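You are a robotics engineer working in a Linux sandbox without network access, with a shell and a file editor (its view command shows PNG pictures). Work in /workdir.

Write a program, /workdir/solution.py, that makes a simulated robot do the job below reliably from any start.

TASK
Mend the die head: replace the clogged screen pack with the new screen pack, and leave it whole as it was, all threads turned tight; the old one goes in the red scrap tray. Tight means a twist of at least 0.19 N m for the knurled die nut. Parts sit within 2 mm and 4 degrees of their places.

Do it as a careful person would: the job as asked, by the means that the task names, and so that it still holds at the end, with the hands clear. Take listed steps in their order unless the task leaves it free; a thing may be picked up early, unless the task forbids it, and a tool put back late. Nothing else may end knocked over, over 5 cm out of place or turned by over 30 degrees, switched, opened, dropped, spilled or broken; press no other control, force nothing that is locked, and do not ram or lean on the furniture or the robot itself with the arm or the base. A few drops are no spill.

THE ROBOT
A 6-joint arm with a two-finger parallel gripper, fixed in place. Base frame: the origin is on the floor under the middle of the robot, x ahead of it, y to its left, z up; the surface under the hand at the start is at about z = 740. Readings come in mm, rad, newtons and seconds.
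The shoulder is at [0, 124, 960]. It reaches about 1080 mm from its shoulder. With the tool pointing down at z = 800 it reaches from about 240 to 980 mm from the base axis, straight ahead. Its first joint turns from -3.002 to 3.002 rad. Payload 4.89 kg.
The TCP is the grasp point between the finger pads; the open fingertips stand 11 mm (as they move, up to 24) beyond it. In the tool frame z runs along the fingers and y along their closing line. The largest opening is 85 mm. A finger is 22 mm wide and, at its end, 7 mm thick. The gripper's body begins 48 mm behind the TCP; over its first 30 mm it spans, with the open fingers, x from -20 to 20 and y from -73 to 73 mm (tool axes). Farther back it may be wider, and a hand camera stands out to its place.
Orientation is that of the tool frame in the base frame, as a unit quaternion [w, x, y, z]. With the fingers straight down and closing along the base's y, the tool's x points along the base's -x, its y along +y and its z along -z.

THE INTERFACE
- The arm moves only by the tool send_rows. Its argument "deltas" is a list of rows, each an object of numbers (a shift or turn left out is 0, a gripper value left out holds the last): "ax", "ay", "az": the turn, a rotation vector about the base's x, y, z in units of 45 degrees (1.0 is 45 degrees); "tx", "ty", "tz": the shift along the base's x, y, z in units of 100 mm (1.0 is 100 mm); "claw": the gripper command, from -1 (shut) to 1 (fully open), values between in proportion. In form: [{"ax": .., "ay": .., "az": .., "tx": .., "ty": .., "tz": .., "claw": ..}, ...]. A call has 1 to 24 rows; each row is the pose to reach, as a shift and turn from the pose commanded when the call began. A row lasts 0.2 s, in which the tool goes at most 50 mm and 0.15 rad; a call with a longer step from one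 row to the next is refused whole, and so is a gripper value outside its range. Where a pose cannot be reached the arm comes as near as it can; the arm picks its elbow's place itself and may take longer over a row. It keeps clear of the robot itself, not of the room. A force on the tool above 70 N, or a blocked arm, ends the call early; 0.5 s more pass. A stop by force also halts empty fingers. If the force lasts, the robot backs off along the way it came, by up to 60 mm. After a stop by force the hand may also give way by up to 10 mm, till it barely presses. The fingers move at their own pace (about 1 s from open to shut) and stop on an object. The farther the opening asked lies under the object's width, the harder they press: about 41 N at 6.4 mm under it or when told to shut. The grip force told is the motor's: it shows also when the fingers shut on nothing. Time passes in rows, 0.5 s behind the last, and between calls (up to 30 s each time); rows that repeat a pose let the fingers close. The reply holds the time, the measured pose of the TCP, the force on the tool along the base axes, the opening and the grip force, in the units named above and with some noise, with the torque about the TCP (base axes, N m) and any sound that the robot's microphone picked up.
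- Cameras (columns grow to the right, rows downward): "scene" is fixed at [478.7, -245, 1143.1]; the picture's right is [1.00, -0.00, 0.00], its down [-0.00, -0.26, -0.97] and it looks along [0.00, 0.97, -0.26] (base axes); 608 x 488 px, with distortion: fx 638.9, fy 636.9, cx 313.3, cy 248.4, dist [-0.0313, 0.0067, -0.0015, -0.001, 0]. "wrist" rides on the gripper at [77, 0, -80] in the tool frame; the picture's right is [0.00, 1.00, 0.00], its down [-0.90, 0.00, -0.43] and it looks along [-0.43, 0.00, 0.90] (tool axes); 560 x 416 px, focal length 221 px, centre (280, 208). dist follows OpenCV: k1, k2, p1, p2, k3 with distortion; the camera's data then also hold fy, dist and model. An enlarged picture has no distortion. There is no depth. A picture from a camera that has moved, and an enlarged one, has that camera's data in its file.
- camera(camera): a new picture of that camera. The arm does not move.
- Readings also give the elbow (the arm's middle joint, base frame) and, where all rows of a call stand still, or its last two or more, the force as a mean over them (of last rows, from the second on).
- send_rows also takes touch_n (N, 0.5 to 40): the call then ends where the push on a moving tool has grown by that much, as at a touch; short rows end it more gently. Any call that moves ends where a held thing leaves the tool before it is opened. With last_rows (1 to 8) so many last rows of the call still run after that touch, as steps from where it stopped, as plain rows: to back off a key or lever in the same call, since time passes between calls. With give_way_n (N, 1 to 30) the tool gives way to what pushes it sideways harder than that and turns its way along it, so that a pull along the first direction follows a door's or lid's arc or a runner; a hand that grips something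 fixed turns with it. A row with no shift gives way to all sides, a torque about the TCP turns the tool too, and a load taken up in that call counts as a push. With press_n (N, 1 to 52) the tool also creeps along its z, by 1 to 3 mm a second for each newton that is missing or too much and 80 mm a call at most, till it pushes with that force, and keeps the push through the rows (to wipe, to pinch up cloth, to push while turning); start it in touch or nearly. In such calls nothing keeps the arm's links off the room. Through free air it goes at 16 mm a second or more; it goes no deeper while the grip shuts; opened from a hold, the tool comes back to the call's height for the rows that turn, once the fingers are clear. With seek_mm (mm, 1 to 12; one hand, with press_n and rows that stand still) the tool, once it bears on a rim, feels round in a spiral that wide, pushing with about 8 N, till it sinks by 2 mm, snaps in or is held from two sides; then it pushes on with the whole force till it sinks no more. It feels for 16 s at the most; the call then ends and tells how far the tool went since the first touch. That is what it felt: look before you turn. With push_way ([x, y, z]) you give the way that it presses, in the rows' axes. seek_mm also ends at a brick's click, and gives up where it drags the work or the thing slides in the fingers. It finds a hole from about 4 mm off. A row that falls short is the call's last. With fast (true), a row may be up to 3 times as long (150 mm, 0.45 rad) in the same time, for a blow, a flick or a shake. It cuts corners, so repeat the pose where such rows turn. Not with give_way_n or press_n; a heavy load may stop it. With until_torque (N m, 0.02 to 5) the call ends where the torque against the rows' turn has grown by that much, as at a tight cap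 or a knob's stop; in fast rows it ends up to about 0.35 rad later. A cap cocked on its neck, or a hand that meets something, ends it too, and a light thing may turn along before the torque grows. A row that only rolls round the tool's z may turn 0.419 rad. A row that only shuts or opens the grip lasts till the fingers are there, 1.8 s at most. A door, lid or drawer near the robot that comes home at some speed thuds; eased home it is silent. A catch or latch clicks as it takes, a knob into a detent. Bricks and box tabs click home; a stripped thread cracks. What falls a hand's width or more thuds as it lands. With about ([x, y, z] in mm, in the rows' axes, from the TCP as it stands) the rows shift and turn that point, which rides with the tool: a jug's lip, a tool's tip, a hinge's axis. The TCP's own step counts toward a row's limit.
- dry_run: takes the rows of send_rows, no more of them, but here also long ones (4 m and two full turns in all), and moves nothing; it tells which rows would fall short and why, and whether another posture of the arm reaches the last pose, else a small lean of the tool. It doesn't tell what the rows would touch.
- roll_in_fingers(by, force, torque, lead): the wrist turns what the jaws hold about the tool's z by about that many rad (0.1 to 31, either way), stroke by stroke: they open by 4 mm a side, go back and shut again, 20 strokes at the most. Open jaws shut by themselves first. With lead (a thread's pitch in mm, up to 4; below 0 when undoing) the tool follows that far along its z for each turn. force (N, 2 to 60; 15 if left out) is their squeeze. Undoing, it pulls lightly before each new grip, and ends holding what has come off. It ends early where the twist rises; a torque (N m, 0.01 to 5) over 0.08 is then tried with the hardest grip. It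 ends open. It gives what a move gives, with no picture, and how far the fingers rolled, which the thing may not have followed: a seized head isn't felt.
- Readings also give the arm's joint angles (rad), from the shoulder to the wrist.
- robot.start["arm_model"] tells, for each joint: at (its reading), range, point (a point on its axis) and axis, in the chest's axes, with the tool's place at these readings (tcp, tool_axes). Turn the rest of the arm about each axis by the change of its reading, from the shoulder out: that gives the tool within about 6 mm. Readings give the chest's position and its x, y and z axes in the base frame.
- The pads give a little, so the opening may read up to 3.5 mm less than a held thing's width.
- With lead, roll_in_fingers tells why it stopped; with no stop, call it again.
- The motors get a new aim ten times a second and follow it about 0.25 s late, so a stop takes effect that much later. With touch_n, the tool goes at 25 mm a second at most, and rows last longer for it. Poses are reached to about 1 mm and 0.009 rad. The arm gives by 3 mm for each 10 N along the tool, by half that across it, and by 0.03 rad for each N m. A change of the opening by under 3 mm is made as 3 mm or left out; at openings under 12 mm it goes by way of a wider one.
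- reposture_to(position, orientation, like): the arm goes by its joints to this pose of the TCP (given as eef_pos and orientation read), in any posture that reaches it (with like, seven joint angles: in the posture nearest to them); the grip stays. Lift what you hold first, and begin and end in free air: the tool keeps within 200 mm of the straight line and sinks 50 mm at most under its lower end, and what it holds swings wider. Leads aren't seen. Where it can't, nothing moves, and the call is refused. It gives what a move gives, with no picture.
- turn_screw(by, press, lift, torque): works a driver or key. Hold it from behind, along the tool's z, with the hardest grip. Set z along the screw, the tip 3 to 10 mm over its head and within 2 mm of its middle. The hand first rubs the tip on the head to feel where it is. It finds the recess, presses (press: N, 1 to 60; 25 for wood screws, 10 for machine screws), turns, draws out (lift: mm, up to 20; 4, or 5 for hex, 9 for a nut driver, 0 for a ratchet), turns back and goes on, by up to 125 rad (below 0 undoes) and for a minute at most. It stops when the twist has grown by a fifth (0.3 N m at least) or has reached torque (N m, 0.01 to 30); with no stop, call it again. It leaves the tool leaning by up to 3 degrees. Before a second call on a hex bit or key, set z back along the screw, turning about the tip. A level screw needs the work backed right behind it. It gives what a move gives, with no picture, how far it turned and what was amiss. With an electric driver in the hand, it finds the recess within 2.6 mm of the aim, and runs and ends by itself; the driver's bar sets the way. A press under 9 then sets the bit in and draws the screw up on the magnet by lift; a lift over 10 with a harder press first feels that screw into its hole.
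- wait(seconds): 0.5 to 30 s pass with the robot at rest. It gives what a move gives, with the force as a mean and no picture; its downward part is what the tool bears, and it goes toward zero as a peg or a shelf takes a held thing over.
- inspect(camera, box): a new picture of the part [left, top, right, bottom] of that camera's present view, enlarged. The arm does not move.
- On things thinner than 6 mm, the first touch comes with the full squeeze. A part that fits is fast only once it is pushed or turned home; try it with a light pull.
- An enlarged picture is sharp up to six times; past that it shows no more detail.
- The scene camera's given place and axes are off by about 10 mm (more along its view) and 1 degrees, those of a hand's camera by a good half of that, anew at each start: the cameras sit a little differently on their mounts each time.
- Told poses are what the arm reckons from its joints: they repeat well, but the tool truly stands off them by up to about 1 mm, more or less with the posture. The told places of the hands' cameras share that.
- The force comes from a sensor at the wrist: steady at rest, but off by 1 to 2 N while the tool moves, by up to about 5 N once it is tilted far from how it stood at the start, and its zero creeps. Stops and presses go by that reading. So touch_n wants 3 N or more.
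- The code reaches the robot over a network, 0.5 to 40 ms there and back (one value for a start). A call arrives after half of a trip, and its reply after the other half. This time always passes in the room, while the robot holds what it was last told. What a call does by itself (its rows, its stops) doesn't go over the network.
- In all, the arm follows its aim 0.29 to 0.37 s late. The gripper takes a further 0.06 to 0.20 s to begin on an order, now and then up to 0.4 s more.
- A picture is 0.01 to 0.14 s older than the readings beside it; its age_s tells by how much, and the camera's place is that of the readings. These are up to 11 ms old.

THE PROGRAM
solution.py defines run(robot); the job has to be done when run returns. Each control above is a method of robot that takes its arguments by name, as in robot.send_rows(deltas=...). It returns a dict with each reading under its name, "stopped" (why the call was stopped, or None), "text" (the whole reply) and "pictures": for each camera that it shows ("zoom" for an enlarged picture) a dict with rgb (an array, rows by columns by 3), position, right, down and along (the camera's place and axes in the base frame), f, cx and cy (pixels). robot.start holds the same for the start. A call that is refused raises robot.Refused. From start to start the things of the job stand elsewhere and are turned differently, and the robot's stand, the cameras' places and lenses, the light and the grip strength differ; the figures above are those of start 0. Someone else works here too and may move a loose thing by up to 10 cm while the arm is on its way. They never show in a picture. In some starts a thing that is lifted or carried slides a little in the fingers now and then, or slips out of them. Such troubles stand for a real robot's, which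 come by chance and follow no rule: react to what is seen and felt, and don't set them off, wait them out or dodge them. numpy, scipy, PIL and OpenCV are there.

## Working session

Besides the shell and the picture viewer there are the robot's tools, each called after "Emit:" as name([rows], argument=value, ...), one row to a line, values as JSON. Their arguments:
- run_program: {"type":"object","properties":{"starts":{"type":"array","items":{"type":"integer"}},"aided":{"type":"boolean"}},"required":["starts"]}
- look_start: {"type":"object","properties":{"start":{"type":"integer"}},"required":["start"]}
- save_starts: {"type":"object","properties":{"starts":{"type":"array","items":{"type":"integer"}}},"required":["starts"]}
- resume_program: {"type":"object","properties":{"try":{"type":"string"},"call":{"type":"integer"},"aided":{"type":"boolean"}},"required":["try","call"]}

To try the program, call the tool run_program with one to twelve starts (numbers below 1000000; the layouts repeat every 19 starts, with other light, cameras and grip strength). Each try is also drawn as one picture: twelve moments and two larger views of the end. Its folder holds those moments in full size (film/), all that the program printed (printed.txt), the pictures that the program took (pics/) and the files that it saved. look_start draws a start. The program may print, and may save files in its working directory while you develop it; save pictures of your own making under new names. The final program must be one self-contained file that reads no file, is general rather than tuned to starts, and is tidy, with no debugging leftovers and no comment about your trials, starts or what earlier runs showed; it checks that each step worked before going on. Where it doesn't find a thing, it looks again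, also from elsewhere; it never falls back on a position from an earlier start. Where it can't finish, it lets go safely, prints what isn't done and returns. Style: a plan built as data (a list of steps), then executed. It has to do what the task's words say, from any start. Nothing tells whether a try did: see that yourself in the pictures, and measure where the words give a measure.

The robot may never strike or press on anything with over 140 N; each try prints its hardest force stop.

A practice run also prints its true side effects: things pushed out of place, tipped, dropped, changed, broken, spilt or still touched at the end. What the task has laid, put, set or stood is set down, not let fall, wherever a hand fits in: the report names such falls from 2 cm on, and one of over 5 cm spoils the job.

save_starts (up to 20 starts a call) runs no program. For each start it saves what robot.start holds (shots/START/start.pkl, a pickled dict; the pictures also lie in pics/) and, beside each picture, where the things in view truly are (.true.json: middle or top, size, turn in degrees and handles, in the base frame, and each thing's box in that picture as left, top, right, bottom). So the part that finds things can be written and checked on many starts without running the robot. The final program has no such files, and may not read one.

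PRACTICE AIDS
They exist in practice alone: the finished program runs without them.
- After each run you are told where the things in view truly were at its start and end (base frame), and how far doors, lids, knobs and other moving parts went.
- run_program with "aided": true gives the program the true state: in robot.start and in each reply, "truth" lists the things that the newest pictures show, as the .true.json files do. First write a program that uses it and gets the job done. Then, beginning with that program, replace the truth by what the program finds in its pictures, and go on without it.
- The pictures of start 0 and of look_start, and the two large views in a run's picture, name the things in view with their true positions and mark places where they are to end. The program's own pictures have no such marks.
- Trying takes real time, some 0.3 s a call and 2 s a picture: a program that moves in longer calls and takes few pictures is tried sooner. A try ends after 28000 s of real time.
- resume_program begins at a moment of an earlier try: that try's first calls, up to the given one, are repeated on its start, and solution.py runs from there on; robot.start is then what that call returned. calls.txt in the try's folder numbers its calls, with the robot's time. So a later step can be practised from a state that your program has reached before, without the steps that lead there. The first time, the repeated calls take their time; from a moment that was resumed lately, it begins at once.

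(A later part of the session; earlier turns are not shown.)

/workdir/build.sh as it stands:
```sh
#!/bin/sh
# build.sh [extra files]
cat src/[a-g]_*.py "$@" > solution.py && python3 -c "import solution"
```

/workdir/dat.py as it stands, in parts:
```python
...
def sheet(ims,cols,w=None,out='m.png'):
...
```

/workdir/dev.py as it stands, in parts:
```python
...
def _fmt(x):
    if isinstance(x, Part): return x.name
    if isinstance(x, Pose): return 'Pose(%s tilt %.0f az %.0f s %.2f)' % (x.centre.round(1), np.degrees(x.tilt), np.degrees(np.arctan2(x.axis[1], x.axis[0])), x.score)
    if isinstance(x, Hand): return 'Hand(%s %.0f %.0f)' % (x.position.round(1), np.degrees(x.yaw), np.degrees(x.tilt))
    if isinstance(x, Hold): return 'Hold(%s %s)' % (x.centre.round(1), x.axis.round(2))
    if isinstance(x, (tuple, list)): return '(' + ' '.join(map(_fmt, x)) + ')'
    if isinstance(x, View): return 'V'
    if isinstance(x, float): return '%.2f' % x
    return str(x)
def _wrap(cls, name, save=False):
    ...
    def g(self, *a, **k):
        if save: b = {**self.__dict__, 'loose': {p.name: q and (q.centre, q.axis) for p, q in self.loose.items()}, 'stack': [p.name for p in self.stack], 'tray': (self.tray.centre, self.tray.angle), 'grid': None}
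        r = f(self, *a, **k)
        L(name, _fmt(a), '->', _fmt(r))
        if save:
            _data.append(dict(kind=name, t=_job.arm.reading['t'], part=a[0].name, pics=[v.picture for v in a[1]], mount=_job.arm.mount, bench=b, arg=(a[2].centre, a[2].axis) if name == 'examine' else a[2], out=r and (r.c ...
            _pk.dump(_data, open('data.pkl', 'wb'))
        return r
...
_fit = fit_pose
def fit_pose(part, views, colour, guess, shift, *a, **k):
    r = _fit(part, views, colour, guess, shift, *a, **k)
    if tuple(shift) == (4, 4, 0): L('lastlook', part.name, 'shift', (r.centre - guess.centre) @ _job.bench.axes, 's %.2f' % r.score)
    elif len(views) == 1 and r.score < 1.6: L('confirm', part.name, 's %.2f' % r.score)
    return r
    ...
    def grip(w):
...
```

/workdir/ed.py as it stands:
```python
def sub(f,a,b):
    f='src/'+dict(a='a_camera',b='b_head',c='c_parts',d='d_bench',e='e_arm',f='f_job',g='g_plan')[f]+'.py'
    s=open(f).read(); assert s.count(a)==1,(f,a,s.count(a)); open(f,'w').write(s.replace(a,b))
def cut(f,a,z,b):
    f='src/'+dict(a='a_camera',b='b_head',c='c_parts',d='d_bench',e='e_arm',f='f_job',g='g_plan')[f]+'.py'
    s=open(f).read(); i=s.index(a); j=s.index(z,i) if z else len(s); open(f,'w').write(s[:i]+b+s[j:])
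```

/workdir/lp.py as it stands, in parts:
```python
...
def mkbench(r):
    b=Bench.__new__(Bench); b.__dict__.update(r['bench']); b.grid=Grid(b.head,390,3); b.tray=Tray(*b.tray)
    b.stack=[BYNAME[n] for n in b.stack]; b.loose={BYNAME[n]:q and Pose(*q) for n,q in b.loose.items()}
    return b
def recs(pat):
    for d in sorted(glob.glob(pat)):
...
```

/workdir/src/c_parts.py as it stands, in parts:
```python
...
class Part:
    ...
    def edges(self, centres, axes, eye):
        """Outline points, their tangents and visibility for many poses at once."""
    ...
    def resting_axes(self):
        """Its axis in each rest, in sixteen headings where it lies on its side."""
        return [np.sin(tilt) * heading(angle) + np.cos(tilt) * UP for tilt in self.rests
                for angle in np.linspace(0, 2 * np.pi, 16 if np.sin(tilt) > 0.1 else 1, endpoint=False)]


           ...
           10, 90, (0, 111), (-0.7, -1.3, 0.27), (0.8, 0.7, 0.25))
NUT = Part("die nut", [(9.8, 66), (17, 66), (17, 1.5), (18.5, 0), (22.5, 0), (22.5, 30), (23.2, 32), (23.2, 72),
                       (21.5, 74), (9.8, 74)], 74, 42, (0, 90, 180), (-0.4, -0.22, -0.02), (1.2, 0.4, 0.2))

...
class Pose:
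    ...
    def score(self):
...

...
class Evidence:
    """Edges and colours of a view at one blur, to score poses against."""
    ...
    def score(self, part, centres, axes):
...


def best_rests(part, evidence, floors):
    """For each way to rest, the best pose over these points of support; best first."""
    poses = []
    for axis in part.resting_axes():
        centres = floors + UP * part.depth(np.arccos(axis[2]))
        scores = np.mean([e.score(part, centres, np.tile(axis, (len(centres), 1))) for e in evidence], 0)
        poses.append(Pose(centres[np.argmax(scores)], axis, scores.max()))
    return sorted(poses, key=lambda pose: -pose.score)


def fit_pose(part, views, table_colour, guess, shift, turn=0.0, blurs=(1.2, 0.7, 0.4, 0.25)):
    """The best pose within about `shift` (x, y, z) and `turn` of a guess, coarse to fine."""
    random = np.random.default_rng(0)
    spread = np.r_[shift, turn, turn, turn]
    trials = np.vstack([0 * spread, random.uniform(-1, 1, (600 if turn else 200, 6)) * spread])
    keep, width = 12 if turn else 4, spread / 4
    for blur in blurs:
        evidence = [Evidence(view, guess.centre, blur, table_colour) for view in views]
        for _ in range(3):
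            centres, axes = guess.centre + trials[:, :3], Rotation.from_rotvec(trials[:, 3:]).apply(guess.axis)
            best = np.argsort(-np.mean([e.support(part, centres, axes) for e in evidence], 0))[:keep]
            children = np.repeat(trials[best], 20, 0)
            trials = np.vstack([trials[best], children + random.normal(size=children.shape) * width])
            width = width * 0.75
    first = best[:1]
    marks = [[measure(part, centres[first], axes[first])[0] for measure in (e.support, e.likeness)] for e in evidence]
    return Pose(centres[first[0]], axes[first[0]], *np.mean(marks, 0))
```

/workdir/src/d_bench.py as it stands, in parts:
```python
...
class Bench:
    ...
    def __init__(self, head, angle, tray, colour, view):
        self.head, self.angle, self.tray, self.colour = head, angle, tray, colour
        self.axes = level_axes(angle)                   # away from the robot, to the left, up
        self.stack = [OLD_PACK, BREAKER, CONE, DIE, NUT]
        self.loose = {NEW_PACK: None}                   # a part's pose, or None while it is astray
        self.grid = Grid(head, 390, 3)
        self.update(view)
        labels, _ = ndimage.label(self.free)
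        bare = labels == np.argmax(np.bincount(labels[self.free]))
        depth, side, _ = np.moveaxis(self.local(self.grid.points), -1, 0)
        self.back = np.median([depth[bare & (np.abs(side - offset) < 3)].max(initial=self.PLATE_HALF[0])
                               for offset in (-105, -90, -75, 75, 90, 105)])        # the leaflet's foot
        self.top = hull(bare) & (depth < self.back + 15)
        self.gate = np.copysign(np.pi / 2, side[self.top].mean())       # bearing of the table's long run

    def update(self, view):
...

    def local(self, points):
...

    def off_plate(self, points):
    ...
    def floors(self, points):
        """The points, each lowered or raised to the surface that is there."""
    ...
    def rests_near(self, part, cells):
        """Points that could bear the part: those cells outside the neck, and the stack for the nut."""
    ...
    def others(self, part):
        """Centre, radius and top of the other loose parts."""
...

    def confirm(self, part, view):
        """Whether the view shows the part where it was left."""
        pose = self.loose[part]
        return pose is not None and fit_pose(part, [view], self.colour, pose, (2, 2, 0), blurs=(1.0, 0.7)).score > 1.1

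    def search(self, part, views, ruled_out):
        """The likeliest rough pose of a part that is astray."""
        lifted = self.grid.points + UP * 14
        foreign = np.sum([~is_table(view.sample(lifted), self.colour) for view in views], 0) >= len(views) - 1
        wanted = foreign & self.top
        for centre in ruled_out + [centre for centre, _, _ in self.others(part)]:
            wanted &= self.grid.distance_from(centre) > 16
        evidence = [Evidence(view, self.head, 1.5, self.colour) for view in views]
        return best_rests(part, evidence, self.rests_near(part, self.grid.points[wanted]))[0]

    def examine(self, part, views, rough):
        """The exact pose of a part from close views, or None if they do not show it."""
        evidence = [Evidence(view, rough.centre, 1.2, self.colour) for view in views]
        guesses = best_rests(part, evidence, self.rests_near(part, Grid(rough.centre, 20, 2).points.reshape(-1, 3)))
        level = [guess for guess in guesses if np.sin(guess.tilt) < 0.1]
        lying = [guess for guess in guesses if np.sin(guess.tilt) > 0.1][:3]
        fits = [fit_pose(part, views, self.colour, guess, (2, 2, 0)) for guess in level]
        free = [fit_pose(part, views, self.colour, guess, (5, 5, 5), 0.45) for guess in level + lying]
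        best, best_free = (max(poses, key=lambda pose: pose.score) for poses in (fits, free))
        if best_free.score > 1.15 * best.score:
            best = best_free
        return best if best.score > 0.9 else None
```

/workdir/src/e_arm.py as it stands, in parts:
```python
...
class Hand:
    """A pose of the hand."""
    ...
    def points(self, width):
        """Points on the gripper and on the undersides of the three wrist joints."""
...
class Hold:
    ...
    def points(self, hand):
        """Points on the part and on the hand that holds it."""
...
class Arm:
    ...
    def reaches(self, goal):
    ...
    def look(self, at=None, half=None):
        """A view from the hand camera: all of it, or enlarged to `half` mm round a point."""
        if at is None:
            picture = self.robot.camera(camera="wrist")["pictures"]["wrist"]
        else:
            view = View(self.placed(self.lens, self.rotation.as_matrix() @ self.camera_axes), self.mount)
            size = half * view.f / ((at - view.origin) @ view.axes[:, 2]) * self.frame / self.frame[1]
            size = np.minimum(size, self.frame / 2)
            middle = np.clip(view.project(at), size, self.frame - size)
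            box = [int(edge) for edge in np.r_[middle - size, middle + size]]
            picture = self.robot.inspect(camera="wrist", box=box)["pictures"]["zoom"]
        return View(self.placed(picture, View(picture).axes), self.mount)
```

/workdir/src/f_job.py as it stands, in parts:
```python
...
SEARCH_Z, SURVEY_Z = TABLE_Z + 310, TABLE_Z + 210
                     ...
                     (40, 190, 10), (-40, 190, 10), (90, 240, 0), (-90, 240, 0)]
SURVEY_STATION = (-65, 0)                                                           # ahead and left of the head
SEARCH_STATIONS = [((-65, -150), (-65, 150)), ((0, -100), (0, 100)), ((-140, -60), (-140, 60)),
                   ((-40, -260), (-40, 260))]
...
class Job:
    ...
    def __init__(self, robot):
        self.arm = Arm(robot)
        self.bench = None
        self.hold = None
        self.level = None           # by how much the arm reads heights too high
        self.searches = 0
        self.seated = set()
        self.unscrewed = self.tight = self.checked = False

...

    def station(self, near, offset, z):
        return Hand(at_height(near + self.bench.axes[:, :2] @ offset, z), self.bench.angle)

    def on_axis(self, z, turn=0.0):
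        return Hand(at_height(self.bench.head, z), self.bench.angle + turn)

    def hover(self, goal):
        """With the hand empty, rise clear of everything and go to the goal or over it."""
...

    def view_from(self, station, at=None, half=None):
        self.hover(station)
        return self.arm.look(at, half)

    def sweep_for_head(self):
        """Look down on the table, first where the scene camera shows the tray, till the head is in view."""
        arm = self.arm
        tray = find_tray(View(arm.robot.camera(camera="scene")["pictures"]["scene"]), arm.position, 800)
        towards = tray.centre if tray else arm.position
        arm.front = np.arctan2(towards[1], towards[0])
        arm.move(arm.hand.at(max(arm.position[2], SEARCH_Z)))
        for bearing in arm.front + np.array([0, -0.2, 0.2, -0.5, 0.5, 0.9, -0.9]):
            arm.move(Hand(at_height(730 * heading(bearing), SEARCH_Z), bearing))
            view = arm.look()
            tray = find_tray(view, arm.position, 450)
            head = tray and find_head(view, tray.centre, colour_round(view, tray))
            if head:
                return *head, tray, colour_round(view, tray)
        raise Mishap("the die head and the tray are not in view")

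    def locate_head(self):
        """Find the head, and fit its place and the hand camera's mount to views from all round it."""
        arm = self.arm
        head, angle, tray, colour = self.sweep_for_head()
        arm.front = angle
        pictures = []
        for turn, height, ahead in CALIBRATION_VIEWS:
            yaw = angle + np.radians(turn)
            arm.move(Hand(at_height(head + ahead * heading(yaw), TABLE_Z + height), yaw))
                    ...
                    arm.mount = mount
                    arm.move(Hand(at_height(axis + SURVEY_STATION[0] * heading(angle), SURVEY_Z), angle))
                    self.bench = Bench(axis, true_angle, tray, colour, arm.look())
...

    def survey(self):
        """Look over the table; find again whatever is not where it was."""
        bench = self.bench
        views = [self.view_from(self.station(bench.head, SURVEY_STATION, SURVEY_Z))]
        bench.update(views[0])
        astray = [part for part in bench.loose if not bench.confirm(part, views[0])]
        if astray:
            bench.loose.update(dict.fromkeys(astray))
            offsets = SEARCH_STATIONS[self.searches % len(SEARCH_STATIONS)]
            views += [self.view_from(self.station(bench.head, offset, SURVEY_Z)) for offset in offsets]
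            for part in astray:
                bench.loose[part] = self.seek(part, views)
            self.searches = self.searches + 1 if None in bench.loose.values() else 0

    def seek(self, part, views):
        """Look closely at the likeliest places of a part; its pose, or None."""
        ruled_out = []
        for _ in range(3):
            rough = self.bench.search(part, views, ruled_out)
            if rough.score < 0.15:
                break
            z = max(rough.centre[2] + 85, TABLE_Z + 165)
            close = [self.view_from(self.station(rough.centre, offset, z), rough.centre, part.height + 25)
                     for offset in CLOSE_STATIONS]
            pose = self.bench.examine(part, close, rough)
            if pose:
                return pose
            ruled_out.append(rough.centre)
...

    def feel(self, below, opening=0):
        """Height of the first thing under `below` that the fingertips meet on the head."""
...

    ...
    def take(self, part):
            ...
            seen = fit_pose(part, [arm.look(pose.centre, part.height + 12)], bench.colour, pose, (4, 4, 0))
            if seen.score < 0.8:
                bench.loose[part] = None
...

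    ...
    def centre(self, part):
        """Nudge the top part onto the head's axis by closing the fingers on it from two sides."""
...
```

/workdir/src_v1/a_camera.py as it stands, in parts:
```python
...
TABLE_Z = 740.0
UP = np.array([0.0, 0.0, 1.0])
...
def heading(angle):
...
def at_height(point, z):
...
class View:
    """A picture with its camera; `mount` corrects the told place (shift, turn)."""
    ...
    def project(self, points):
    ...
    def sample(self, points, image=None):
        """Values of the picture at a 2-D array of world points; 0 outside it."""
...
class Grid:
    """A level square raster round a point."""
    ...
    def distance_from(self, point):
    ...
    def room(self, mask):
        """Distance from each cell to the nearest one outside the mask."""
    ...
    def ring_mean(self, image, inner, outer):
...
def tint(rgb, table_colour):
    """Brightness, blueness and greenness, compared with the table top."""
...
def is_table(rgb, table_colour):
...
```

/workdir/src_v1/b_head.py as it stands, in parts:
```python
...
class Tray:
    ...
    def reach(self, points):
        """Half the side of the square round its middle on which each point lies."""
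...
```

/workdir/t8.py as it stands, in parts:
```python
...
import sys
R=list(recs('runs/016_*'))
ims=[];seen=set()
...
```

```bash
cd /workdir; cat /tmp/bash_jobs.1000/c574fe24c55c/rc; cat /tmp/a /tmp/b | sed 's/array//; s/  */ /g'; cat /tmp/bash_jobs.1000/c574fe24c55c/stderr | tail -5
```

```text
0
3001 new scre (([-111., -83., 8.]), 0) | [-112. -83. 6.] t0 s0.56 | [ 48. 176. 11.] t180 s0.46 30s
3001 die nut (([-156., 13., -716.]), 90) | [ 44. 163. 23.] t90 s0.22 | [ 52. 185. 23.] t90 s0.20 42s
3001 brass di (([-61., -41., 12.]), 111) | [-53. -32. 16.] t111 s0.44 | [-70. -32. 16.] t111 s0.33 1s
3001 flow con (([ 2., -200., 10.]), 0) | [ 1. -199. 8.] t0 s0.54 | [-49. -2. 16.] t90 s0.27 6s
3001 breaker (([ 47., 177., 10.]), 180) | [ 44. 176. 12.] t180 s0.49 | [ 3. -202. 7.] t0 s0.40 36s
3001 clogged (([-822., 912., -724.]), 90) | [-49. -32. 16.] t90 s0.09 | [-57. -49. 16.] t90 s0.05 1s
3002 new scre (([-117., 41., 8.]), 0) | [-117. 40. 6.] t0 s0.59 | [ 66. 163. 16.] t90 s0.28 32s
3002 die nut (([-87., 1., 37.]), 0) | [-89. -0. 37.] t0 s0.52 | [87. 40. 23.] t90 s0.22 47s
3002 brass di (([ -4., 242., 12.]), 111) | [ -2. 252. 5.] t0 s0.10 | [ 4. 238. 16.] t111 s0.09 1s
3002 flow con None | [ 8. 123. 13.] t180 s0.61 | [-115. 161. 16.] t90 s0.37 15s
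3002 breaker None | [-117. 40. 7.] t0 s0.46 | [ 11. 125. 12.] t180 s0.45 30s
3002 clogged None | [-70. 45. 11.] t180 s0.34 | [ -2. 231. 16.] t90 s0.16 1s
3003 new scre (([ -84., -185., 8.]), 0) | [ -84. -184. 6.] t0 s0.55 | [ 10. -100. 11.] t180 s0.48 28s
3003 die nut (([-691., 1., -657.]), 180) | [ 88. -170. 37.] t180 s0.22 | [89. 12. 23.] t90 s0.18 44s
3003 brass di (([-84., 153., 18.]), 0) | [-86. 151. 5.] t0 s0.53 | [-84. 170. 16.] t111 s0.23 1s
3003 flow con (([ 32., 102., 10.]), 0) | [ 30. 102. 8.] t0 s0.60 | [-49. 2. 16.] t90 s0.34 13s
3003 breaker (([ 0., -2., 79.]), 1) | [ 10. -100. 12.] t180 s0.59 | [ 32. 104. 7.] t0 s0.46 36s
3003 clogged None | [-97. 162. 16.] t90 s0.17 | [-80. 166. 16.] t90 s0.12 1s
3004 new scre (([ -8., -140., 8.]), 0) | [ -8. -140. 6.] t0 s0.58 | [ 88. -201. 16.] t90 s0.18 19s
3004 die nut (([78., 59., 24.]), 90) | [85. 51. 23.] t90 s0.22 | [85. 34. 23.] t90 s0.19 28s
3004 brass di (([ 54., 280., -722.]), 0) | [ 8. 68. 16.] t111 s0.08 | [ 8. 85. 16.] t111 s0.05 1s
3004 flow con (([-21., 321., 10.]), 0) | [ 22. -127. 16.] t90 s0.40 | [-49. -11. 16.] t90 s0.35 13s
3004 breaker (([ 22., -123., 16.]), 90) | [ -10. -138. 7.] t0 s0.42 | [ 24. -125. 16.] t90 s0.33 24s
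3005 new scre (([-19., 124., 8.]), 0) | [-19. 125. 6.] t0 s0.55 | [ -15. -117. 6.] t0 s0.37 24s
3005 die nut (([-742., 130., -671.]), 90) | [-102. -5. 23.] t90 s0.23 | [ 99. 138. 23.] t90 s0.22 46s
3005 brass di (([ 1., -1., 117.]), 0) | [ 7. -66. 16.] t111 s0.05 | [ 7. -83. 5.] t0 s0.03 1s
3005 flow con None | [-115. -5. 13.] t180 s0.68 | [-49. -6. 16.] t90 s0.35 19s
3005 breaker None | [ -17. -115. 7.] t0 s0.52 | [-115. -5. 12.] t180 s0.45 42s
3005 clogged None | [ 15. -78. 6.] t0 s0.57 | [ 9. -64. 16.] t90 s0.10 1s
3006 new scre (([-46., -99., 8.]), 0) | [-47. -97. 6.] t0 s0.60 | [ 94. 140. 16.] t90 s0.24 23s
3006 die nut (([-683., -167., -716.]), 90) | [-134. -10. 23.] t90 s0.22 | [ 89. -55. 23.] t90 s0.21 35s
3006 brass di (([-113., -17., 12.]), 111) | [-125. -23. 16.] t111 s0.40 | [-117. -6. 16.] t111 s0.19 1s
3006 flow con (([-16., 83., 14.]), 139) | [-49. -2. 16.] t90 s0.33 | [-47. -25. 24.] t90 s0.29 12s
3006 breaker (([35., 82., 9.]), 0) | [-47. -97. 7.] t0 s0.34 | [-47. -30. 24.] t90 s0.32 28s
3007 new scre (([-33., 111., 8.]), 0) | [-34. 110. 11.] t180 s0.51 | [ 89. 136. 16.] t90 s0.26 28s
3007 die nut (([ 22., -95., 28.]), 98) | [ 93. -68. 23.] t90 s0.28 | [ 98. -165. 37.] t180 s0.25 40s
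3008 new scre (([-97., -55., 8.]), 0) | [-98. -55. 6.] t0 s0.56 | [ -6. 100. 11.] t180 s0.50 30s
3008 die nut (([ -2., -186., 37.]), 180) | [ 76. -60. 23.] t90 s0.21 | [87. 14. 23.] t90 s0.19 35s
3008 brass di (([ 53., 144., 12.]), 111) | [ 52. 157. 16.] t111 s0.29 | [ 73. 148. 16.] t111 s0.29 1s
3008 flow con (([-10., -98., 10.]), 0) | [ -9. -98. 8.] t0 s0.58 | [-40. 2. 24.] t90 s0.28 11s
3008 breaker (([-6., 98., 9.]), 180) | [-8. 98. 12.] t180 s0.57 | [ -7. -100. 7.] t0 s0.41 34s
3008 clogged (([-73., 0., 8.]), 0) | [-74. -2. 6.] t0 s0.58 | [ 43. 144. 16.] t90 s0.11 1s
3010 new scre (([ -1., -142., 8.]), 0) | [ -2. -142. 6.] t0 s0.57 | [ 15. 129. 6.] t0 s0.54 33s
3010 die nut (([ 8., 301., 28.]), 90) | [102. 119. 23.] t90 s0.24 | [ 89. -80. 23.] t90 s0.18 45s
3010 brass di (([ 1., 196., 18.]), 0) | [ 2. 193. 5.] t0 s0.52 | [ -5. 208. 16.] t111 s0.20 1s
3010 flow con (([ 257., 247., -726.]), 139) | [-47. -4. 24.] t90 s0.31 | [104. -78. 16.] t90 s0.27 11s
3010 breaker (([ 15., 130., 9.]), 0) | [ 12. 127. 7.] t0 s0.56 | [-36. -2. 24.] t90 s0.31 35s
3010 clogged None | [-74. -7. 11.] t180 s0.53 | [-57. -6. 16.] t90 s0.19 1s
3011 new scre (([ -44., -105., 8.]), 0) | [ -46. -106. 6.] t0 s0.61 | [-45. 10. 24.] t90 s0.26 23s
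3011 die nut (([-72., 15., 33.]), 107) | [ 85. -84. 23.] t90 s0.24 | [ 92. -108. 23.] t90 s0.20 34s
3012 new scre (([ -13., -189., 8.]), 0) | [ -15. -189. 6.] t0 s0.54 | [-81. 170. 11.] t180 s0.47 38s
3012 die nut (([-128., -128., 23.]), 90) | [104. -32. 23.] t90 s0.21 | [ 97. 127. 23.] t90 s0.20 64s
3012 flow con (([-54., 154., 16.]), 90) | [-55. 157. 16.] t90 s0.43 | [-49. -6. 16.] t90 s0.32 21s
3012 breaker (([-81., 171., 10.]), 180) | [-81. 170. 12.] t180 s0.63 | [ -17. -187. 7.] t0 s0.36 48s
3012 clogged (([ 16., -129., 8.]), 0) | [ 15. -129. 6.] t0 s0.55 | [ 9. -115. 16.] t90 s0.14 1s
```

```bash
cd /workdir; cat > t9.py <<'E'
from lp import *
R=list(recs('runs/016_*'))
ims=[]
for run in ('3008','3012','3007','3011'):
    r=[r for r in R if r['kind']=='search' and r['run']==run and r['part']=='die nut'][0]
    b=mkbench(r); T=r['T']; c=np.array(T['centre'],float)
    E=[Evidence(v,c,1.5,b.colour) for v in r['views']]
    G=best_rests(NUT,E,b.floors(Grid(c,9,3).points.reshape(-1,3)))
    F=[fit_pose(NUT,r['views'],b.colour,g,(5,5,6),.4,blurs=(1.5,1,.7)) for g in G[:3]]
    q=max(F,key=lambda q:q.score)
    print(run,b.local(c),T['tilt'],'rough',round(G[0].score,2),np.degrees(G[0].tilt),'fit',b.local(q.centre),np.degrees(q.tilt),q.support,q.likeness)
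    for k,v in enumerate(r['views']):
        px=v.project(c); pic=dict(v.picture); s=3.3; x0,y0=(px-45).astype(int)
        M=np.array([[s,0,-x0*s],[0,s,-y0*s]]); im=cv2.warpAffine(v.rgb,M,(297,297),flags=cv2.INTER_CUBIC)
        if k==0: ims.append(im.copy())
        P,_,vis=NUT.edges(q.centre[None],q.axis[None],v.origin)
        for u in (v.project(P[0][vis[0]])-[x0,y0])*s: cv2.circle(im,(int(u[0]*8),int(u[1]*8)),6,(255,0,255),-1,cv2.LINE_AA,3)
        ims.append(im)
sheet(ims,4)
E
python3 t9.py
```

```text
3008 [  -1.76 -185.99   37.  ] 180 rough 0.53 180.0 fit [  -0.58 -186.99   34.7 ] 179.4571031081937 0.5420305016138145 0.979189349302202
3012 [-128.05 -128.18   23.  ] 90 rough 0.18 90.0 fit [-126.61 -130.33   20.65] 84.18349041559465 0.2626443520653682 0.9757362660091999
3007 [ 22.27 -95.07  28.  ] 98 rough 0.21 90.0 fit [ 22.29 -94.09  25.19] 81.8827838743673 0.30417891308862105 0.9892250556305694
3011 [-71.7  14.7  33. ] 107 rough 0.1 90.0 fit [-71.53  15.29  29.89] 77.59663659186872 0.21791260946033866 0.9826988374260844
```

View /workdir/m.png

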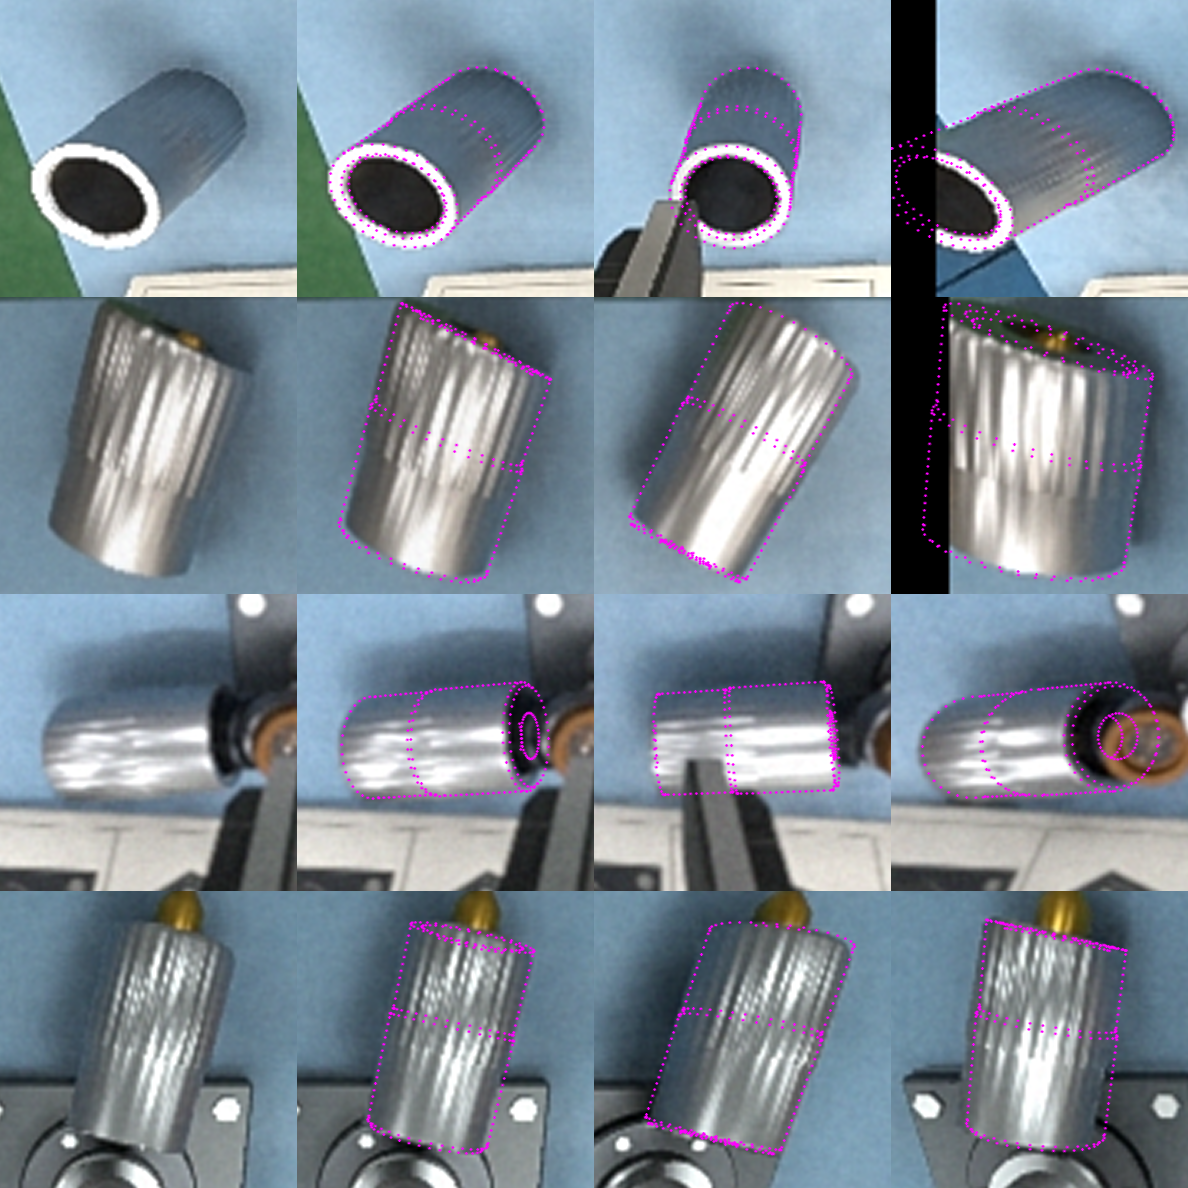

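```bash
cd /workdir; python3 - <<'E'
from ed import *
sub('c','''(18.5, 0), (22.5, 0), (22.5, 30), (23.2, 32), (23.2, 72),
                       (21.5, 74), (9.8, 74)], 74, 42, (0, 90, 180), (-0.4, -0.22, -0.02), (1.2, 0.4, 0.2))''','''(22.6, 0), (23.2, 72.5), (21.5, 74), (9.8, 74)],
           74, 42, (0, 90, 180), (-0.4, -0.22, -0.02), (1.2, 0.4, 0.2))''')
sub('c','(17, 66), (17, 1.5), ','(17.4, 66), (17.4, 0), ')
sub('c','''        """Its axis in each rest, in sixteen headings where it lies on its side."""
        return [np.sin(tilt) * heading(angle) + np.cos(tilt) * UP for tilt in self.rests
                for angle in np.linspace(0, 2 * np.pi, 16 if np.sin(tilt) > 0.1 else 1, endpoint=False)]''','''        """Its axis in each rest, in headings all round where it lies on its side."""
        headings = np.linspace(0, 2 * np.pi, 8 + int(self.height / 2), endpoint=False)
        return [np.sin(tilt) * heading(angle) + np.cos(tilt) * UP for tilt in self.rests
                for angle in (headings if np.sin(tilt) > 0.1 else [0])]''')
sub('c','''    """For each way to rest, the best pose over these points of support; best first."""''','''    """For each way to rest, the best pose over these points of support, by its three best views; best first."""''')
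sub('c','''        scores = np.mean([e.score(part, centres, np.tile(axis, (len(centres), 1))) for e in evidence], 0)''','''        axes = np.tile(axis, (len(centres), 1))
        scores = np.sort([e.score(part, centres, axes) for e in evidence], 0)[-3:].mean(0)''')
E
python3 t9.py
```

```text
3008 [  -1.76 -185.99   37.  ] 180 rough 0.62 180.0 fit [  -0.45 -186.64   34.66] 179.34949236844548 0.6405512649990408 0.9800886155065008
3012 [-128.05 -128.18   23.  ] 90 rough 0.37 90.0 fit [-126.49 -130.39   19.98] 84.20757774801912 0.43202482899117656 0.9763868823490619
3007 [ 22.27 -95.07  28.  ] 98 rough 0.32 90.0 fit [ 21.28 -94.61  25.88] 99.58678301644713 0.4134795547062902 0.990652604503374
3011 [-71.7  14.7  33. ] 107 rough 0.23 90.0 fit [-72.46  14.15  31.78] 105.90795783448387 0.3816696900953574 0.9823350471118988
```

View /workdir/m.png

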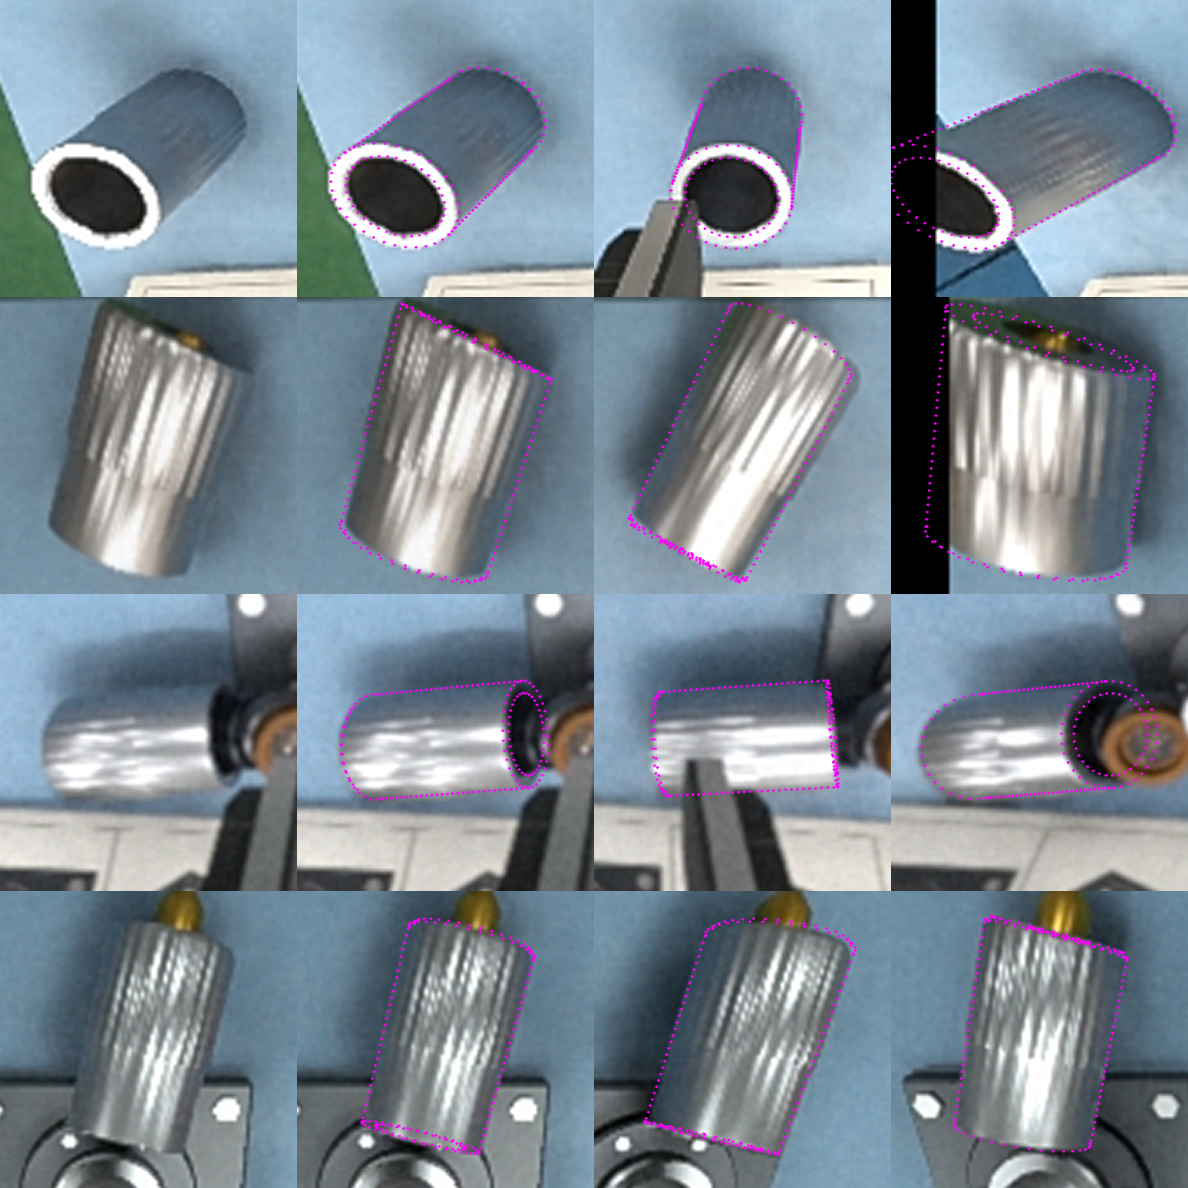

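```bash
cd /workdir; python3 - <<'E'
from ed import *
cut('c','def fit_pose(','    for blur in blurs','''def fit_pose(part, views, table_colour, guess, shift, turn=(0, 0, 0), blurs=(1.2, 0.7, 0.4, 0.25)):
    """The best pose within about `shift` and `turn` (both in x, y, z) of a guess, coarse to fine."""
    random = np.random.default_rng(0)
    spread = np.r_[shift, turn]
    trials = np.vstack([0 * spread, random.uniform(-1, 1, (600 if turn[0] else 200, 6)) * spread])
    keep, width = 12 if turn[0] else 4, spread / 4
''')
sub('d','''        self.grid = Grid(head, 390, 3)
''','''        self.grid = Grid(head, 390, 3)
        self.first_views = None
''')
cut('d','    def confirm(',None,'''    def confirm(self, part, view):
        """Whether the view shows the part where it was left."""
        pose = self.loose[part]
        return pose is not None and fit_pose(part, [view], self.colour, pose, (2, 2, 0), blurs=(1.0, 0.7)).score > 0.3

    def suspects(self, views):
        """Cells with something on the open table, or with a change since the first views from these stations."""
        self.first_views = self.first_views or views
        points = self.grid.points
        now, first = (np.array([view.sample(points + UP * 14) for view in group]) for group in (views, self.first_views))
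        foreign = np.sum(is_table(now, self.colour), 0) <= 1
        foreign &= (self.off_plate(points) > 0) & (self.tray.reach(points) > Tray.HALF + 8)
        foreign &= self.local(points)[..., 0] < self.back - 10
        changed = sum(self.grid.ring_mean(change, 0, 9) > 0.1 for change in np.abs(tint(now, first)).max(-1)) >= 2
        return self.top & (changed | (self.grid.room(foreign) > 6))

    def search(self, part, views, ruled_out):
        """The likeliest rough pose of a part that is astray, or None."""
        wanted = self.suspects(views)
        for centre, radius in [(centre, 20) for centre in ruled_out] + [other[:2] for other in self.others(part)]:
            wanted &= self.grid.distance_from(centre) > min(radius, 24) + 4
        floors = self.rests_near(part, self.grid.points[wanted])
        if len(floors) == 0:
            return None
        best = best_rests(part, [Evidence(view, self.head, 1.5, self.colour) for view in views], floors)[0]
        return best if best.score > 0.1 else None

    def examine(self, part, views, rough):
        """The exact pose of a part from close views: at rest on the level, or else leaning on something."""
        evidence = [Evidence(view, rough.centre, 1.2, self.colour) for view in views]
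        guesses = best_rests(part, evidence, self.rests_near(part, Grid(rough.centre, 20, 2).points.reshape(-1, 3)))
        guesses = [guess for guess in guesses if np.sin(guess.tilt) < 0.1] + \\
                  [guess for guess in guesses if np.sin(guess.tilt) > 0.1][:3]
        resting, leaning = (max((fit_pose(part, views, self.colour, guess, *freedom) for guess in guesses),
                                key=lambda pose: pose.score)
                            for freedom in (((2, 2, 0), (0, 0, 0.2)), ((5, 5, 5), (0.45, 0.45, 0.45))))
        return leaning if leaning.score > 1.15 * resting.score else resting
''')
cut('f','SURVEY_STATION = ','PITCH,','''SEARCH_STATIONS = [(-65, 0, 0), (-65, 150, 0), (10, 90, -90), (10, -90, 90), (-65, -150, 0)]   # ahead, left, turn
CLOSE_STATIONS = [(10, 0, 0), (-35, -75, 0), (-35, 75, 0)]
SURE_SCORE, LEAST_SCORE = 0.45, 0.33
''')
cut('f','    def station(','    def on_axis','')
cut('f','    def view_from(','    def sweep_for_head','''    def view_from(self, station, near, z, half=None):
        """A view from a station by a point, or from as near to that station as the arm reaches."""
        ahead, left, turn = station
        for drawn_in in range(0, 200, 25):
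            position = at_height(near + self.bench.axes @ [ahead - drawn_in, left, 0], z)
            hand = Hand(position, self.bench.angle + np.radians(turn))
            if self.arm.reaches(hand):
                break
        self.hover(hand)
        return self.arm.look(near, half)

''')
sub('f','axis + SURVEY_STATION[0] * heading(angle)','axis + SEARCH_STATIONS[0][0] * heading(angle)')
sub('f','        self.searches = 0\n','')
cut('f','    def survey(','    def feel(','''    def survey(self):
        """Look over the table; find again whatever is not where it was."""
        bench = self.bench
        self.hover(self.arm.hand)
        self.arm.grip(85)
        views = [self.view_from(SEARCH_STATIONS[0], bench.head, SURVEY_Z)]
        bench.update(views[0])
        astray = [part for part in bench.loose if not bench.confirm(part, views[0])]
        if astray:
            bench.loose.update(dict.fromkeys(astray))
            views += [self.view_from(station, bench.head, SURVEY_Z) for station in SEARCH_STATIONS[1:]]
            for part in astray:
                bench.loose[part] = self.seek(part, views)

    def seek(self, part, views):
        """Look closely at the likeliest places of a part; its pose, or None."""
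        places, poses = [], []
        while len(places) < 4 and (rough := self.bench.search(part, views, places)):
            z = max(rough.centre[2] + 85, TABLE_Z + 165)
            close = [self.view_from(station, rough.centre, z, part.height + 25) for station in CLOSE_STATIONS]
            places.append(rough.centre)
            poses.append(self.bench.examine(part, close, rough))
            if poses[-1].score > SURE_SCORE:
                break
        return max((pose for pose in poses if pose.score > LEAST_SCORE), key=lambda pose: pose.score, default=None)

''')
sub('f','if seen.score < 0.8:','if seen.support < 0.25:')
sub('e','''        if at is None:
            picture''','''        if half is None:
            picture''')
s=open('dev.py').read()
s=s.replace("'s %.2f' % r.score)\n    elif len(views) == 1 and r.score < 1.6","'s %.2f' % r.support)\n    elif len(views) == 1 and r.score < 0.42")
s=s.replace("'tray': (self.tray.centre, self.tray.angle), 'grid': None}","'tray': (self.tray.centre, self.tray.angle), 'grid': None, 'first_views': self.first_views and [v.picture for v in self.first_views]}")
s=s.replace("s %.2f)' % (x.centre.round(1), np.degrees(x.tilt), np.degrees(np.arctan2(x.axis[1], x.axis[0])), x.score)","s %.2f*%.2f)' % (x.centre.round(1), np.degrees(x.tilt), np.degrees(np.arctan2(x.axis[1], x.axis[0])), x.support, x.likeness)")
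s=s.replace("    if isinstance(x, View): return 'V'\n","    if isinstance(x, View): return ''\n")
open('dev.py','w').write(s)
s=open('lp.py').read()
s=s.replace("    return b\n","    if b.__dict__.get('first_views'): b.first_views=[View(p,r['mount']) for p in b.first_views]\n    return b\n")
open('lp.py','w').write(s)
E
./build.sh dev.py && echo ok; grep -n "_data" dev.py | cut -c1-80
```

```text
ok
6:_log = None; _job = None; _truth = {}; _data = []
24:            _data.append(dict(kind=name, t=_job.arm.reading['t'], part=a[0].n
25:            _pk.dump(_data, open('data.pkl', 'wb'))
```

Emit:
run_program(starts=[4001,4002], aided=true)

```text
start 4001: the program ran to its end; ended at 848 s after 542 calls; force stops 0; side effects: none; picture: runs/018_start4001/film.png
truly, at the start (base frame, mm): new screen pack middle [747.0, 564.0, 748.0], turned 80.0 degrees; brass die middle [655.0, 632.0, 848.0], turned -45.0 degrees; knurled die nut middle [655.0, 632.0, 811.0], turned -45.0 degrees; die scrap top [445.0, 740.0, 744.0], turned -59.0 degrees
truly, at the end (base frame, mm): new screen pack middle [655.0, 632.0, 796.0], turned -115.0 degrees; brass die middle [655.0, 632.0, 848.0], turned -40.0 degrees; knurled die nut middle [655.0, 632.0, 811.0], turned 156.0 degrees; clogged screen pack middle [445.0, 741.0, 752.0], turned -58.0 degrees; die scrap top [445.0, 740.0, 744.0], turned -59.0 degrees; die head leaflet middle [786.0, 739.0, 873.0], turned -46.0 degrees; red scrap tray middle [445.0, 740.0, 755.0], turned -59.0 degrees
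nut tightened to 0.60 N m
done: the die head is whole, with the new screen pack in it

start 4002: the program ran to its end; ended at 869 s after 543 calls; force stops 0; side effects: none; picture: runs/018_start4002/film.png
truly, at the start (base frame, mm): new screen pack middle [608.0, 648.0, 748.0], turned 46.0 degrees; brass die middle [690.0, 597.0, 848.0], turned -45.0 degrees; knurled die nut middle [690.0, 597.0, 811.0], turned -45.0 degrees
truly, at the end (base frame, mm): brass die middle [691.0, 596.0, 848.0], turned -43.0 degrees; knurled die nut middle [690.0, 597.0, 811.0], turned 108.0 degrees; clogged screen pack middle [551.0, 713.0, 752.0], turned -44.0 degrees; die scrap top [549.0, 715.0, 744.0], turned -45.0 degrees; die head leaflet middle [831.0, 711.0, 873.0], turned -47.0 degrees; red scrap tray middle [549.0, 715.0, 755.0], turned -45.0 degrees
nut tightened to 0.48 N m
done: the die head is whole, with the new screen pack in it
```

```bash
cd /workdir; sed -n '/seat the new/,$p' runs/018_start4001/log.txt | grep -v "roll 3.14\|best_grasp" | cut -c1-170 ; grep -v "roll -\?3.14" runs/018_start4002/log.txt | grep "lastlook\|confirm\|roll\|search\|exam\|MISH" | cut -c1-170
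```

```text
 390.7 STEP seat the new screen pack
 407.1 lastlook new screen pack shift [-0.39 -0.3   0.  ] s 0.65
 437.6 set_down new screen pack Hand([655.3 631.7 814.3] -45 0) off [ 0.35 -0.    0.2 ] F [0.1, -0.2, 0.8]
 455.6 feel (814.00) -> 805.20
 455.6 STEP seat the breaker plate
 474.1 lastlook breaker plate shift [0.04 0.69 0.  ] s 0.67
 498.3 set_down breaker plate Hand([655.3 631.7 826.3] -45 0) off [-0.05  0.4  -0.3 ] F [0.7, -0.8, 0.3]
 515.8 feel (828.00) -> 819.20
 515.8 STEP seat the flow cone
 533.5 lastlook flow cone shift [ 0.2  -0.13  0.  ] s 0.73
 552.8 set_down flow cone Hand([655.3 631.7 840.3] -45 0) off [ 0.65  0.5  -0.1 ] F [0.7, -0.5, 0.4]
 569.0 feel (844.00) -> 834.80
 569.0 STEP seat the brass die
 587.0 lastlook brass die shift [ 0.22 -0.15  0.  ] s 0.63
 612.9 set_down brass die Hand([655.3 631.7 856.3] -45 0) off [0.05 0.2  0.3 ] F [1.3, -1.6, 0.9]
 630.5 feel (875.00) -> 866.00
 630.5 STEP seat the die nut
 647.0 lastlook die nut shift [-0.28 -0.88  0.  ] s 0.48
 683.3 set_down die nut Hand([655.3 631.7 843.3] -45 0) off [-0.35  0.2   1.62] F [0.8, -0.7, -1.5]
 701.7 feel (868.00 28) -> 856.10
 701.7 STEP tighten the die nut
 718.9   roll -3.142 True F [0.9, -0.5, 0.6] M 0.04 w 46.4 27.3 yaw -45
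 729.5   roll -3.142 True F [0.5, -0.3, 0.4] M 0.03 w 46.4 33.3 yaw -45
 739.7   roll -3.142 True F [0.6, -0.9, 0.4] M 0.04 w 46.4 26.7 yaw -45
 750.6   roll -3.142 True F [0.5, -0.5, 0.5] M 0.04 w 46.4 33.3 yaw -45
 760.8   roll -3.142 True F [0.2, -0.6, 0.7] M 0.04 w 46.4 26.6 yaw -45
 771.5   roll -3.142 True F [0.6, -1.1, 0.3] M 0.03 w 46.4 26.5 yaw -45
 782.5   roll -3.142 True F [0.6, -0.3, 0.6] M 0.01 w 46.4 33.5 yaw -45
 792.3   roll -3.142 False F [0.9, -0.8, 1.0] M -0.01 w 46.4 24.5 yaw -29
 793.7 turn_nut (-1 12) -> False
 809.4 feel (868.00 28) -> 848.00
 820.3   roll -0.040 True F [0.0, -0.4, 0.7] M 0.29 w 46.7 27.6 yaw 72
 821.1   roll -0.015 True F [0.3, -0.5, 0.8] M 0.28 w 46.7 27.6 yaw 71
 821.9   roll -0.015 True F [1.3, -0.8, 0.1] M 0.25 w 46.7 27.3 yaw 70
 822.7   roll -0.015 True F [1.0, -1.5, 0.1] M 0.24 w 46.7 27.6 yaw 69
 823.7   roll -0.015 True F [0.4, -0.6, 0.8] M 0.04 w 46.7 31.3 yaw 68
 824.5   roll -0.015 True F [1.2, 0.1, 1.1] M 0.27 w 46.4 32.9 yaw 68
 825.3   roll -0.015 True F [1.4, -0.1, 0.3] M 0.29 w 46.4 33.2 yaw 66
 826.0   roll -0.015 True F [1.5, 0.7, 0.4] M 0.25 w 46.4 33.2 yaw 66
 826.8   roll -0.015 True F [0.1, -1.9, 0.3] M 0.11 w 46.4 32.5 yaw 64
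 827.6   roll -0.015 True F [-0.3, -1.7, 2.6] M 0.11 w 46.0 32.2 yaw 64
 828.4   roll -0.015 True F [0.6, -1.5, 2.9] M -0.01 w 46.0 32.0 yaw 62
 829.2   roll -0.015 True F [0.5, -1.9, 3.6] M 0.09 w 46.0 30.9 yaw 62
 830.0   roll -0.015 True F [0.2, -2.0, 3.2] M 0.08 w 45.6 30.5 yaw 61
 830.8   roll -0.015 True F [0.3, -3.2, 3.2] M 0.07 w 45.6 29.7 yaw 60
 831.6   roll -0.015 True F [0.5, -1.4, 3.4] M 0.23 w 45.6 29.7 yaw 60
 832.4   roll -0.015 True F [0.8, -0.8, 3.3] M 0.35 w 45.6 29.5 yaw 59
 833.2   roll -0.015 True F [1.2, -0.6, 3.6] M 0.36 w 45.2 29.4 yaw 58
 834.0   roll -0.015 True F [1.0, -0.6, 3.3] M 0.36 w 45.2 29.4 yaw 57
 834.8   roll -0.015 True F [1.5, -0.8, 3.3] M 0.37 w 45.2 29.4 yaw 56
 835.5   roll -0.015 True F [1.8, -0.6, 1.3] M 0.34 w 45.2 29.4 yaw 55
 836.3   roll -0.015 True F [1.1, -0.5, 0.2] M 0.36 w 45.2 29.7 yaw 55
 837.1   roll -0.015 True F [0.8, -0.2, 0.2] M 0.36 w 45.2 29.7 yaw 54
 837.9   roll -0.015 True F [1.0, -0.6, 0.3] M 0.37 w 45.2 30.0 yaw 53
 838.7   roll -0.015 True F [0.5, -0.9, 0.2] M 0.36 w 45.2 29.9 yaw 52
 839.5   roll -0.015 True F [0.5, -0.8, 0.4] M 0.36 w 45.2 29.8 yaw 51
 840.3   roll -0.015 True F [0.6, -0.8, 0.6] M 0.6 w 45.2 29.9 yaw 51
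 841.5 snug_nut () -> 0.60
 841.5 STEP look the work over with the hand clear
  40.8 search (new screen pack (    ) ()) -> Pose([609.8 647.  746. ] tilt 0 az 0 s 0.60*1.00)
  47.3 examine (new screen pack (  ) Pose([609.8 647.  746. ] tilt 0 az 0 s 0.60*1.00)) -> Pose([609.1 647.2 746. ] tilt 0 az 0 s 0.65*1.00)
 419.1 lastlook new screen pack shift [-0.09  0.21  0.  ] s 0.67
 476.2 lastlook breaker plate shift [-0.28 -1.3   0.  ] s 0.72
 542.0 lastlook flow cone shift [ 0.44 -0.18  0.  ] s 0.68
 601.4 lastlook brass die shift [-0.56 -0.05  0.  ] s 0.63
 663.9 lastlook die nut shift [ 1.11 -0.95  0.  ] s 0.44
 849.2   roll -0.040 True F [-0.8, -0.8, 0.2] M 0.21 w 46.5 37.3 yaw 71
 850.0   roll -0.040 True F [-0.1, -0.6, -0.3] M 0.25 w 46.5 37.9 yaw 69
 850.8   roll -0.015 True F [-0.4, -0.5, -0.1] M 0.25 w 46.5 37.9 yaw 68
 851.6   roll -0.015 True F [-0.4, -0.6, 0.2] M 0.28 w 46.5 37.5 yaw 67
 852.5   roll -0.015 True F [-0.7, -0.4, 0.4] M 0.3 w 46.5 37.5 yaw 66
 853.3   roll -0.015 True F [-0.7, -0.3, -0.1] M 0.31 w 46.5 37.2 yaw 66
 854.1   roll -0.015 True F [-0.7, -0.8, -0.1] M 0.33 w 46.5 37.7 yaw 65
 854.9   roll -0.015 True F [-0.7, -0.6, 0.0] M 0.33 w 46.5 37.7 yaw 64
 855.8   roll -0.015 True F [-1.0, -0.5, 0.2] M 0.34 w 46.5 37.5 yaw 63
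 856.6   roll -0.015 True F [-0.9, -0.4, 0.0] M 0.35 w 46.5 38.2 yaw 62
 857.4   roll -0.015 True F [-0.2, -0.7, -0.2] M 0.33 w 46.5 37.5 yaw 61
 858.2   roll -0.015 True F [-0.6, -0.9, -0.5] M 0.34 w 46.5 37.8 yaw 61
 859.1   roll -0.015 True F [-0.6, -0.8, -0.2] M 0.32 w 46.5 37.4 yaw 59
 859.9   roll -0.015 True F [-0.4, -0.4, 0.1] M 0.31 w 46.5 37.9 yaw 59
 860.7   roll -0.015 True F [-0.5, -0.6, -0.2] M 0.33 w 46.5 37.4 yaw 58
 861.5   roll -0.015 True F [-0.1, -0.9, 0.2] M 0.46 w 46.5 37.7 yaw 57
```

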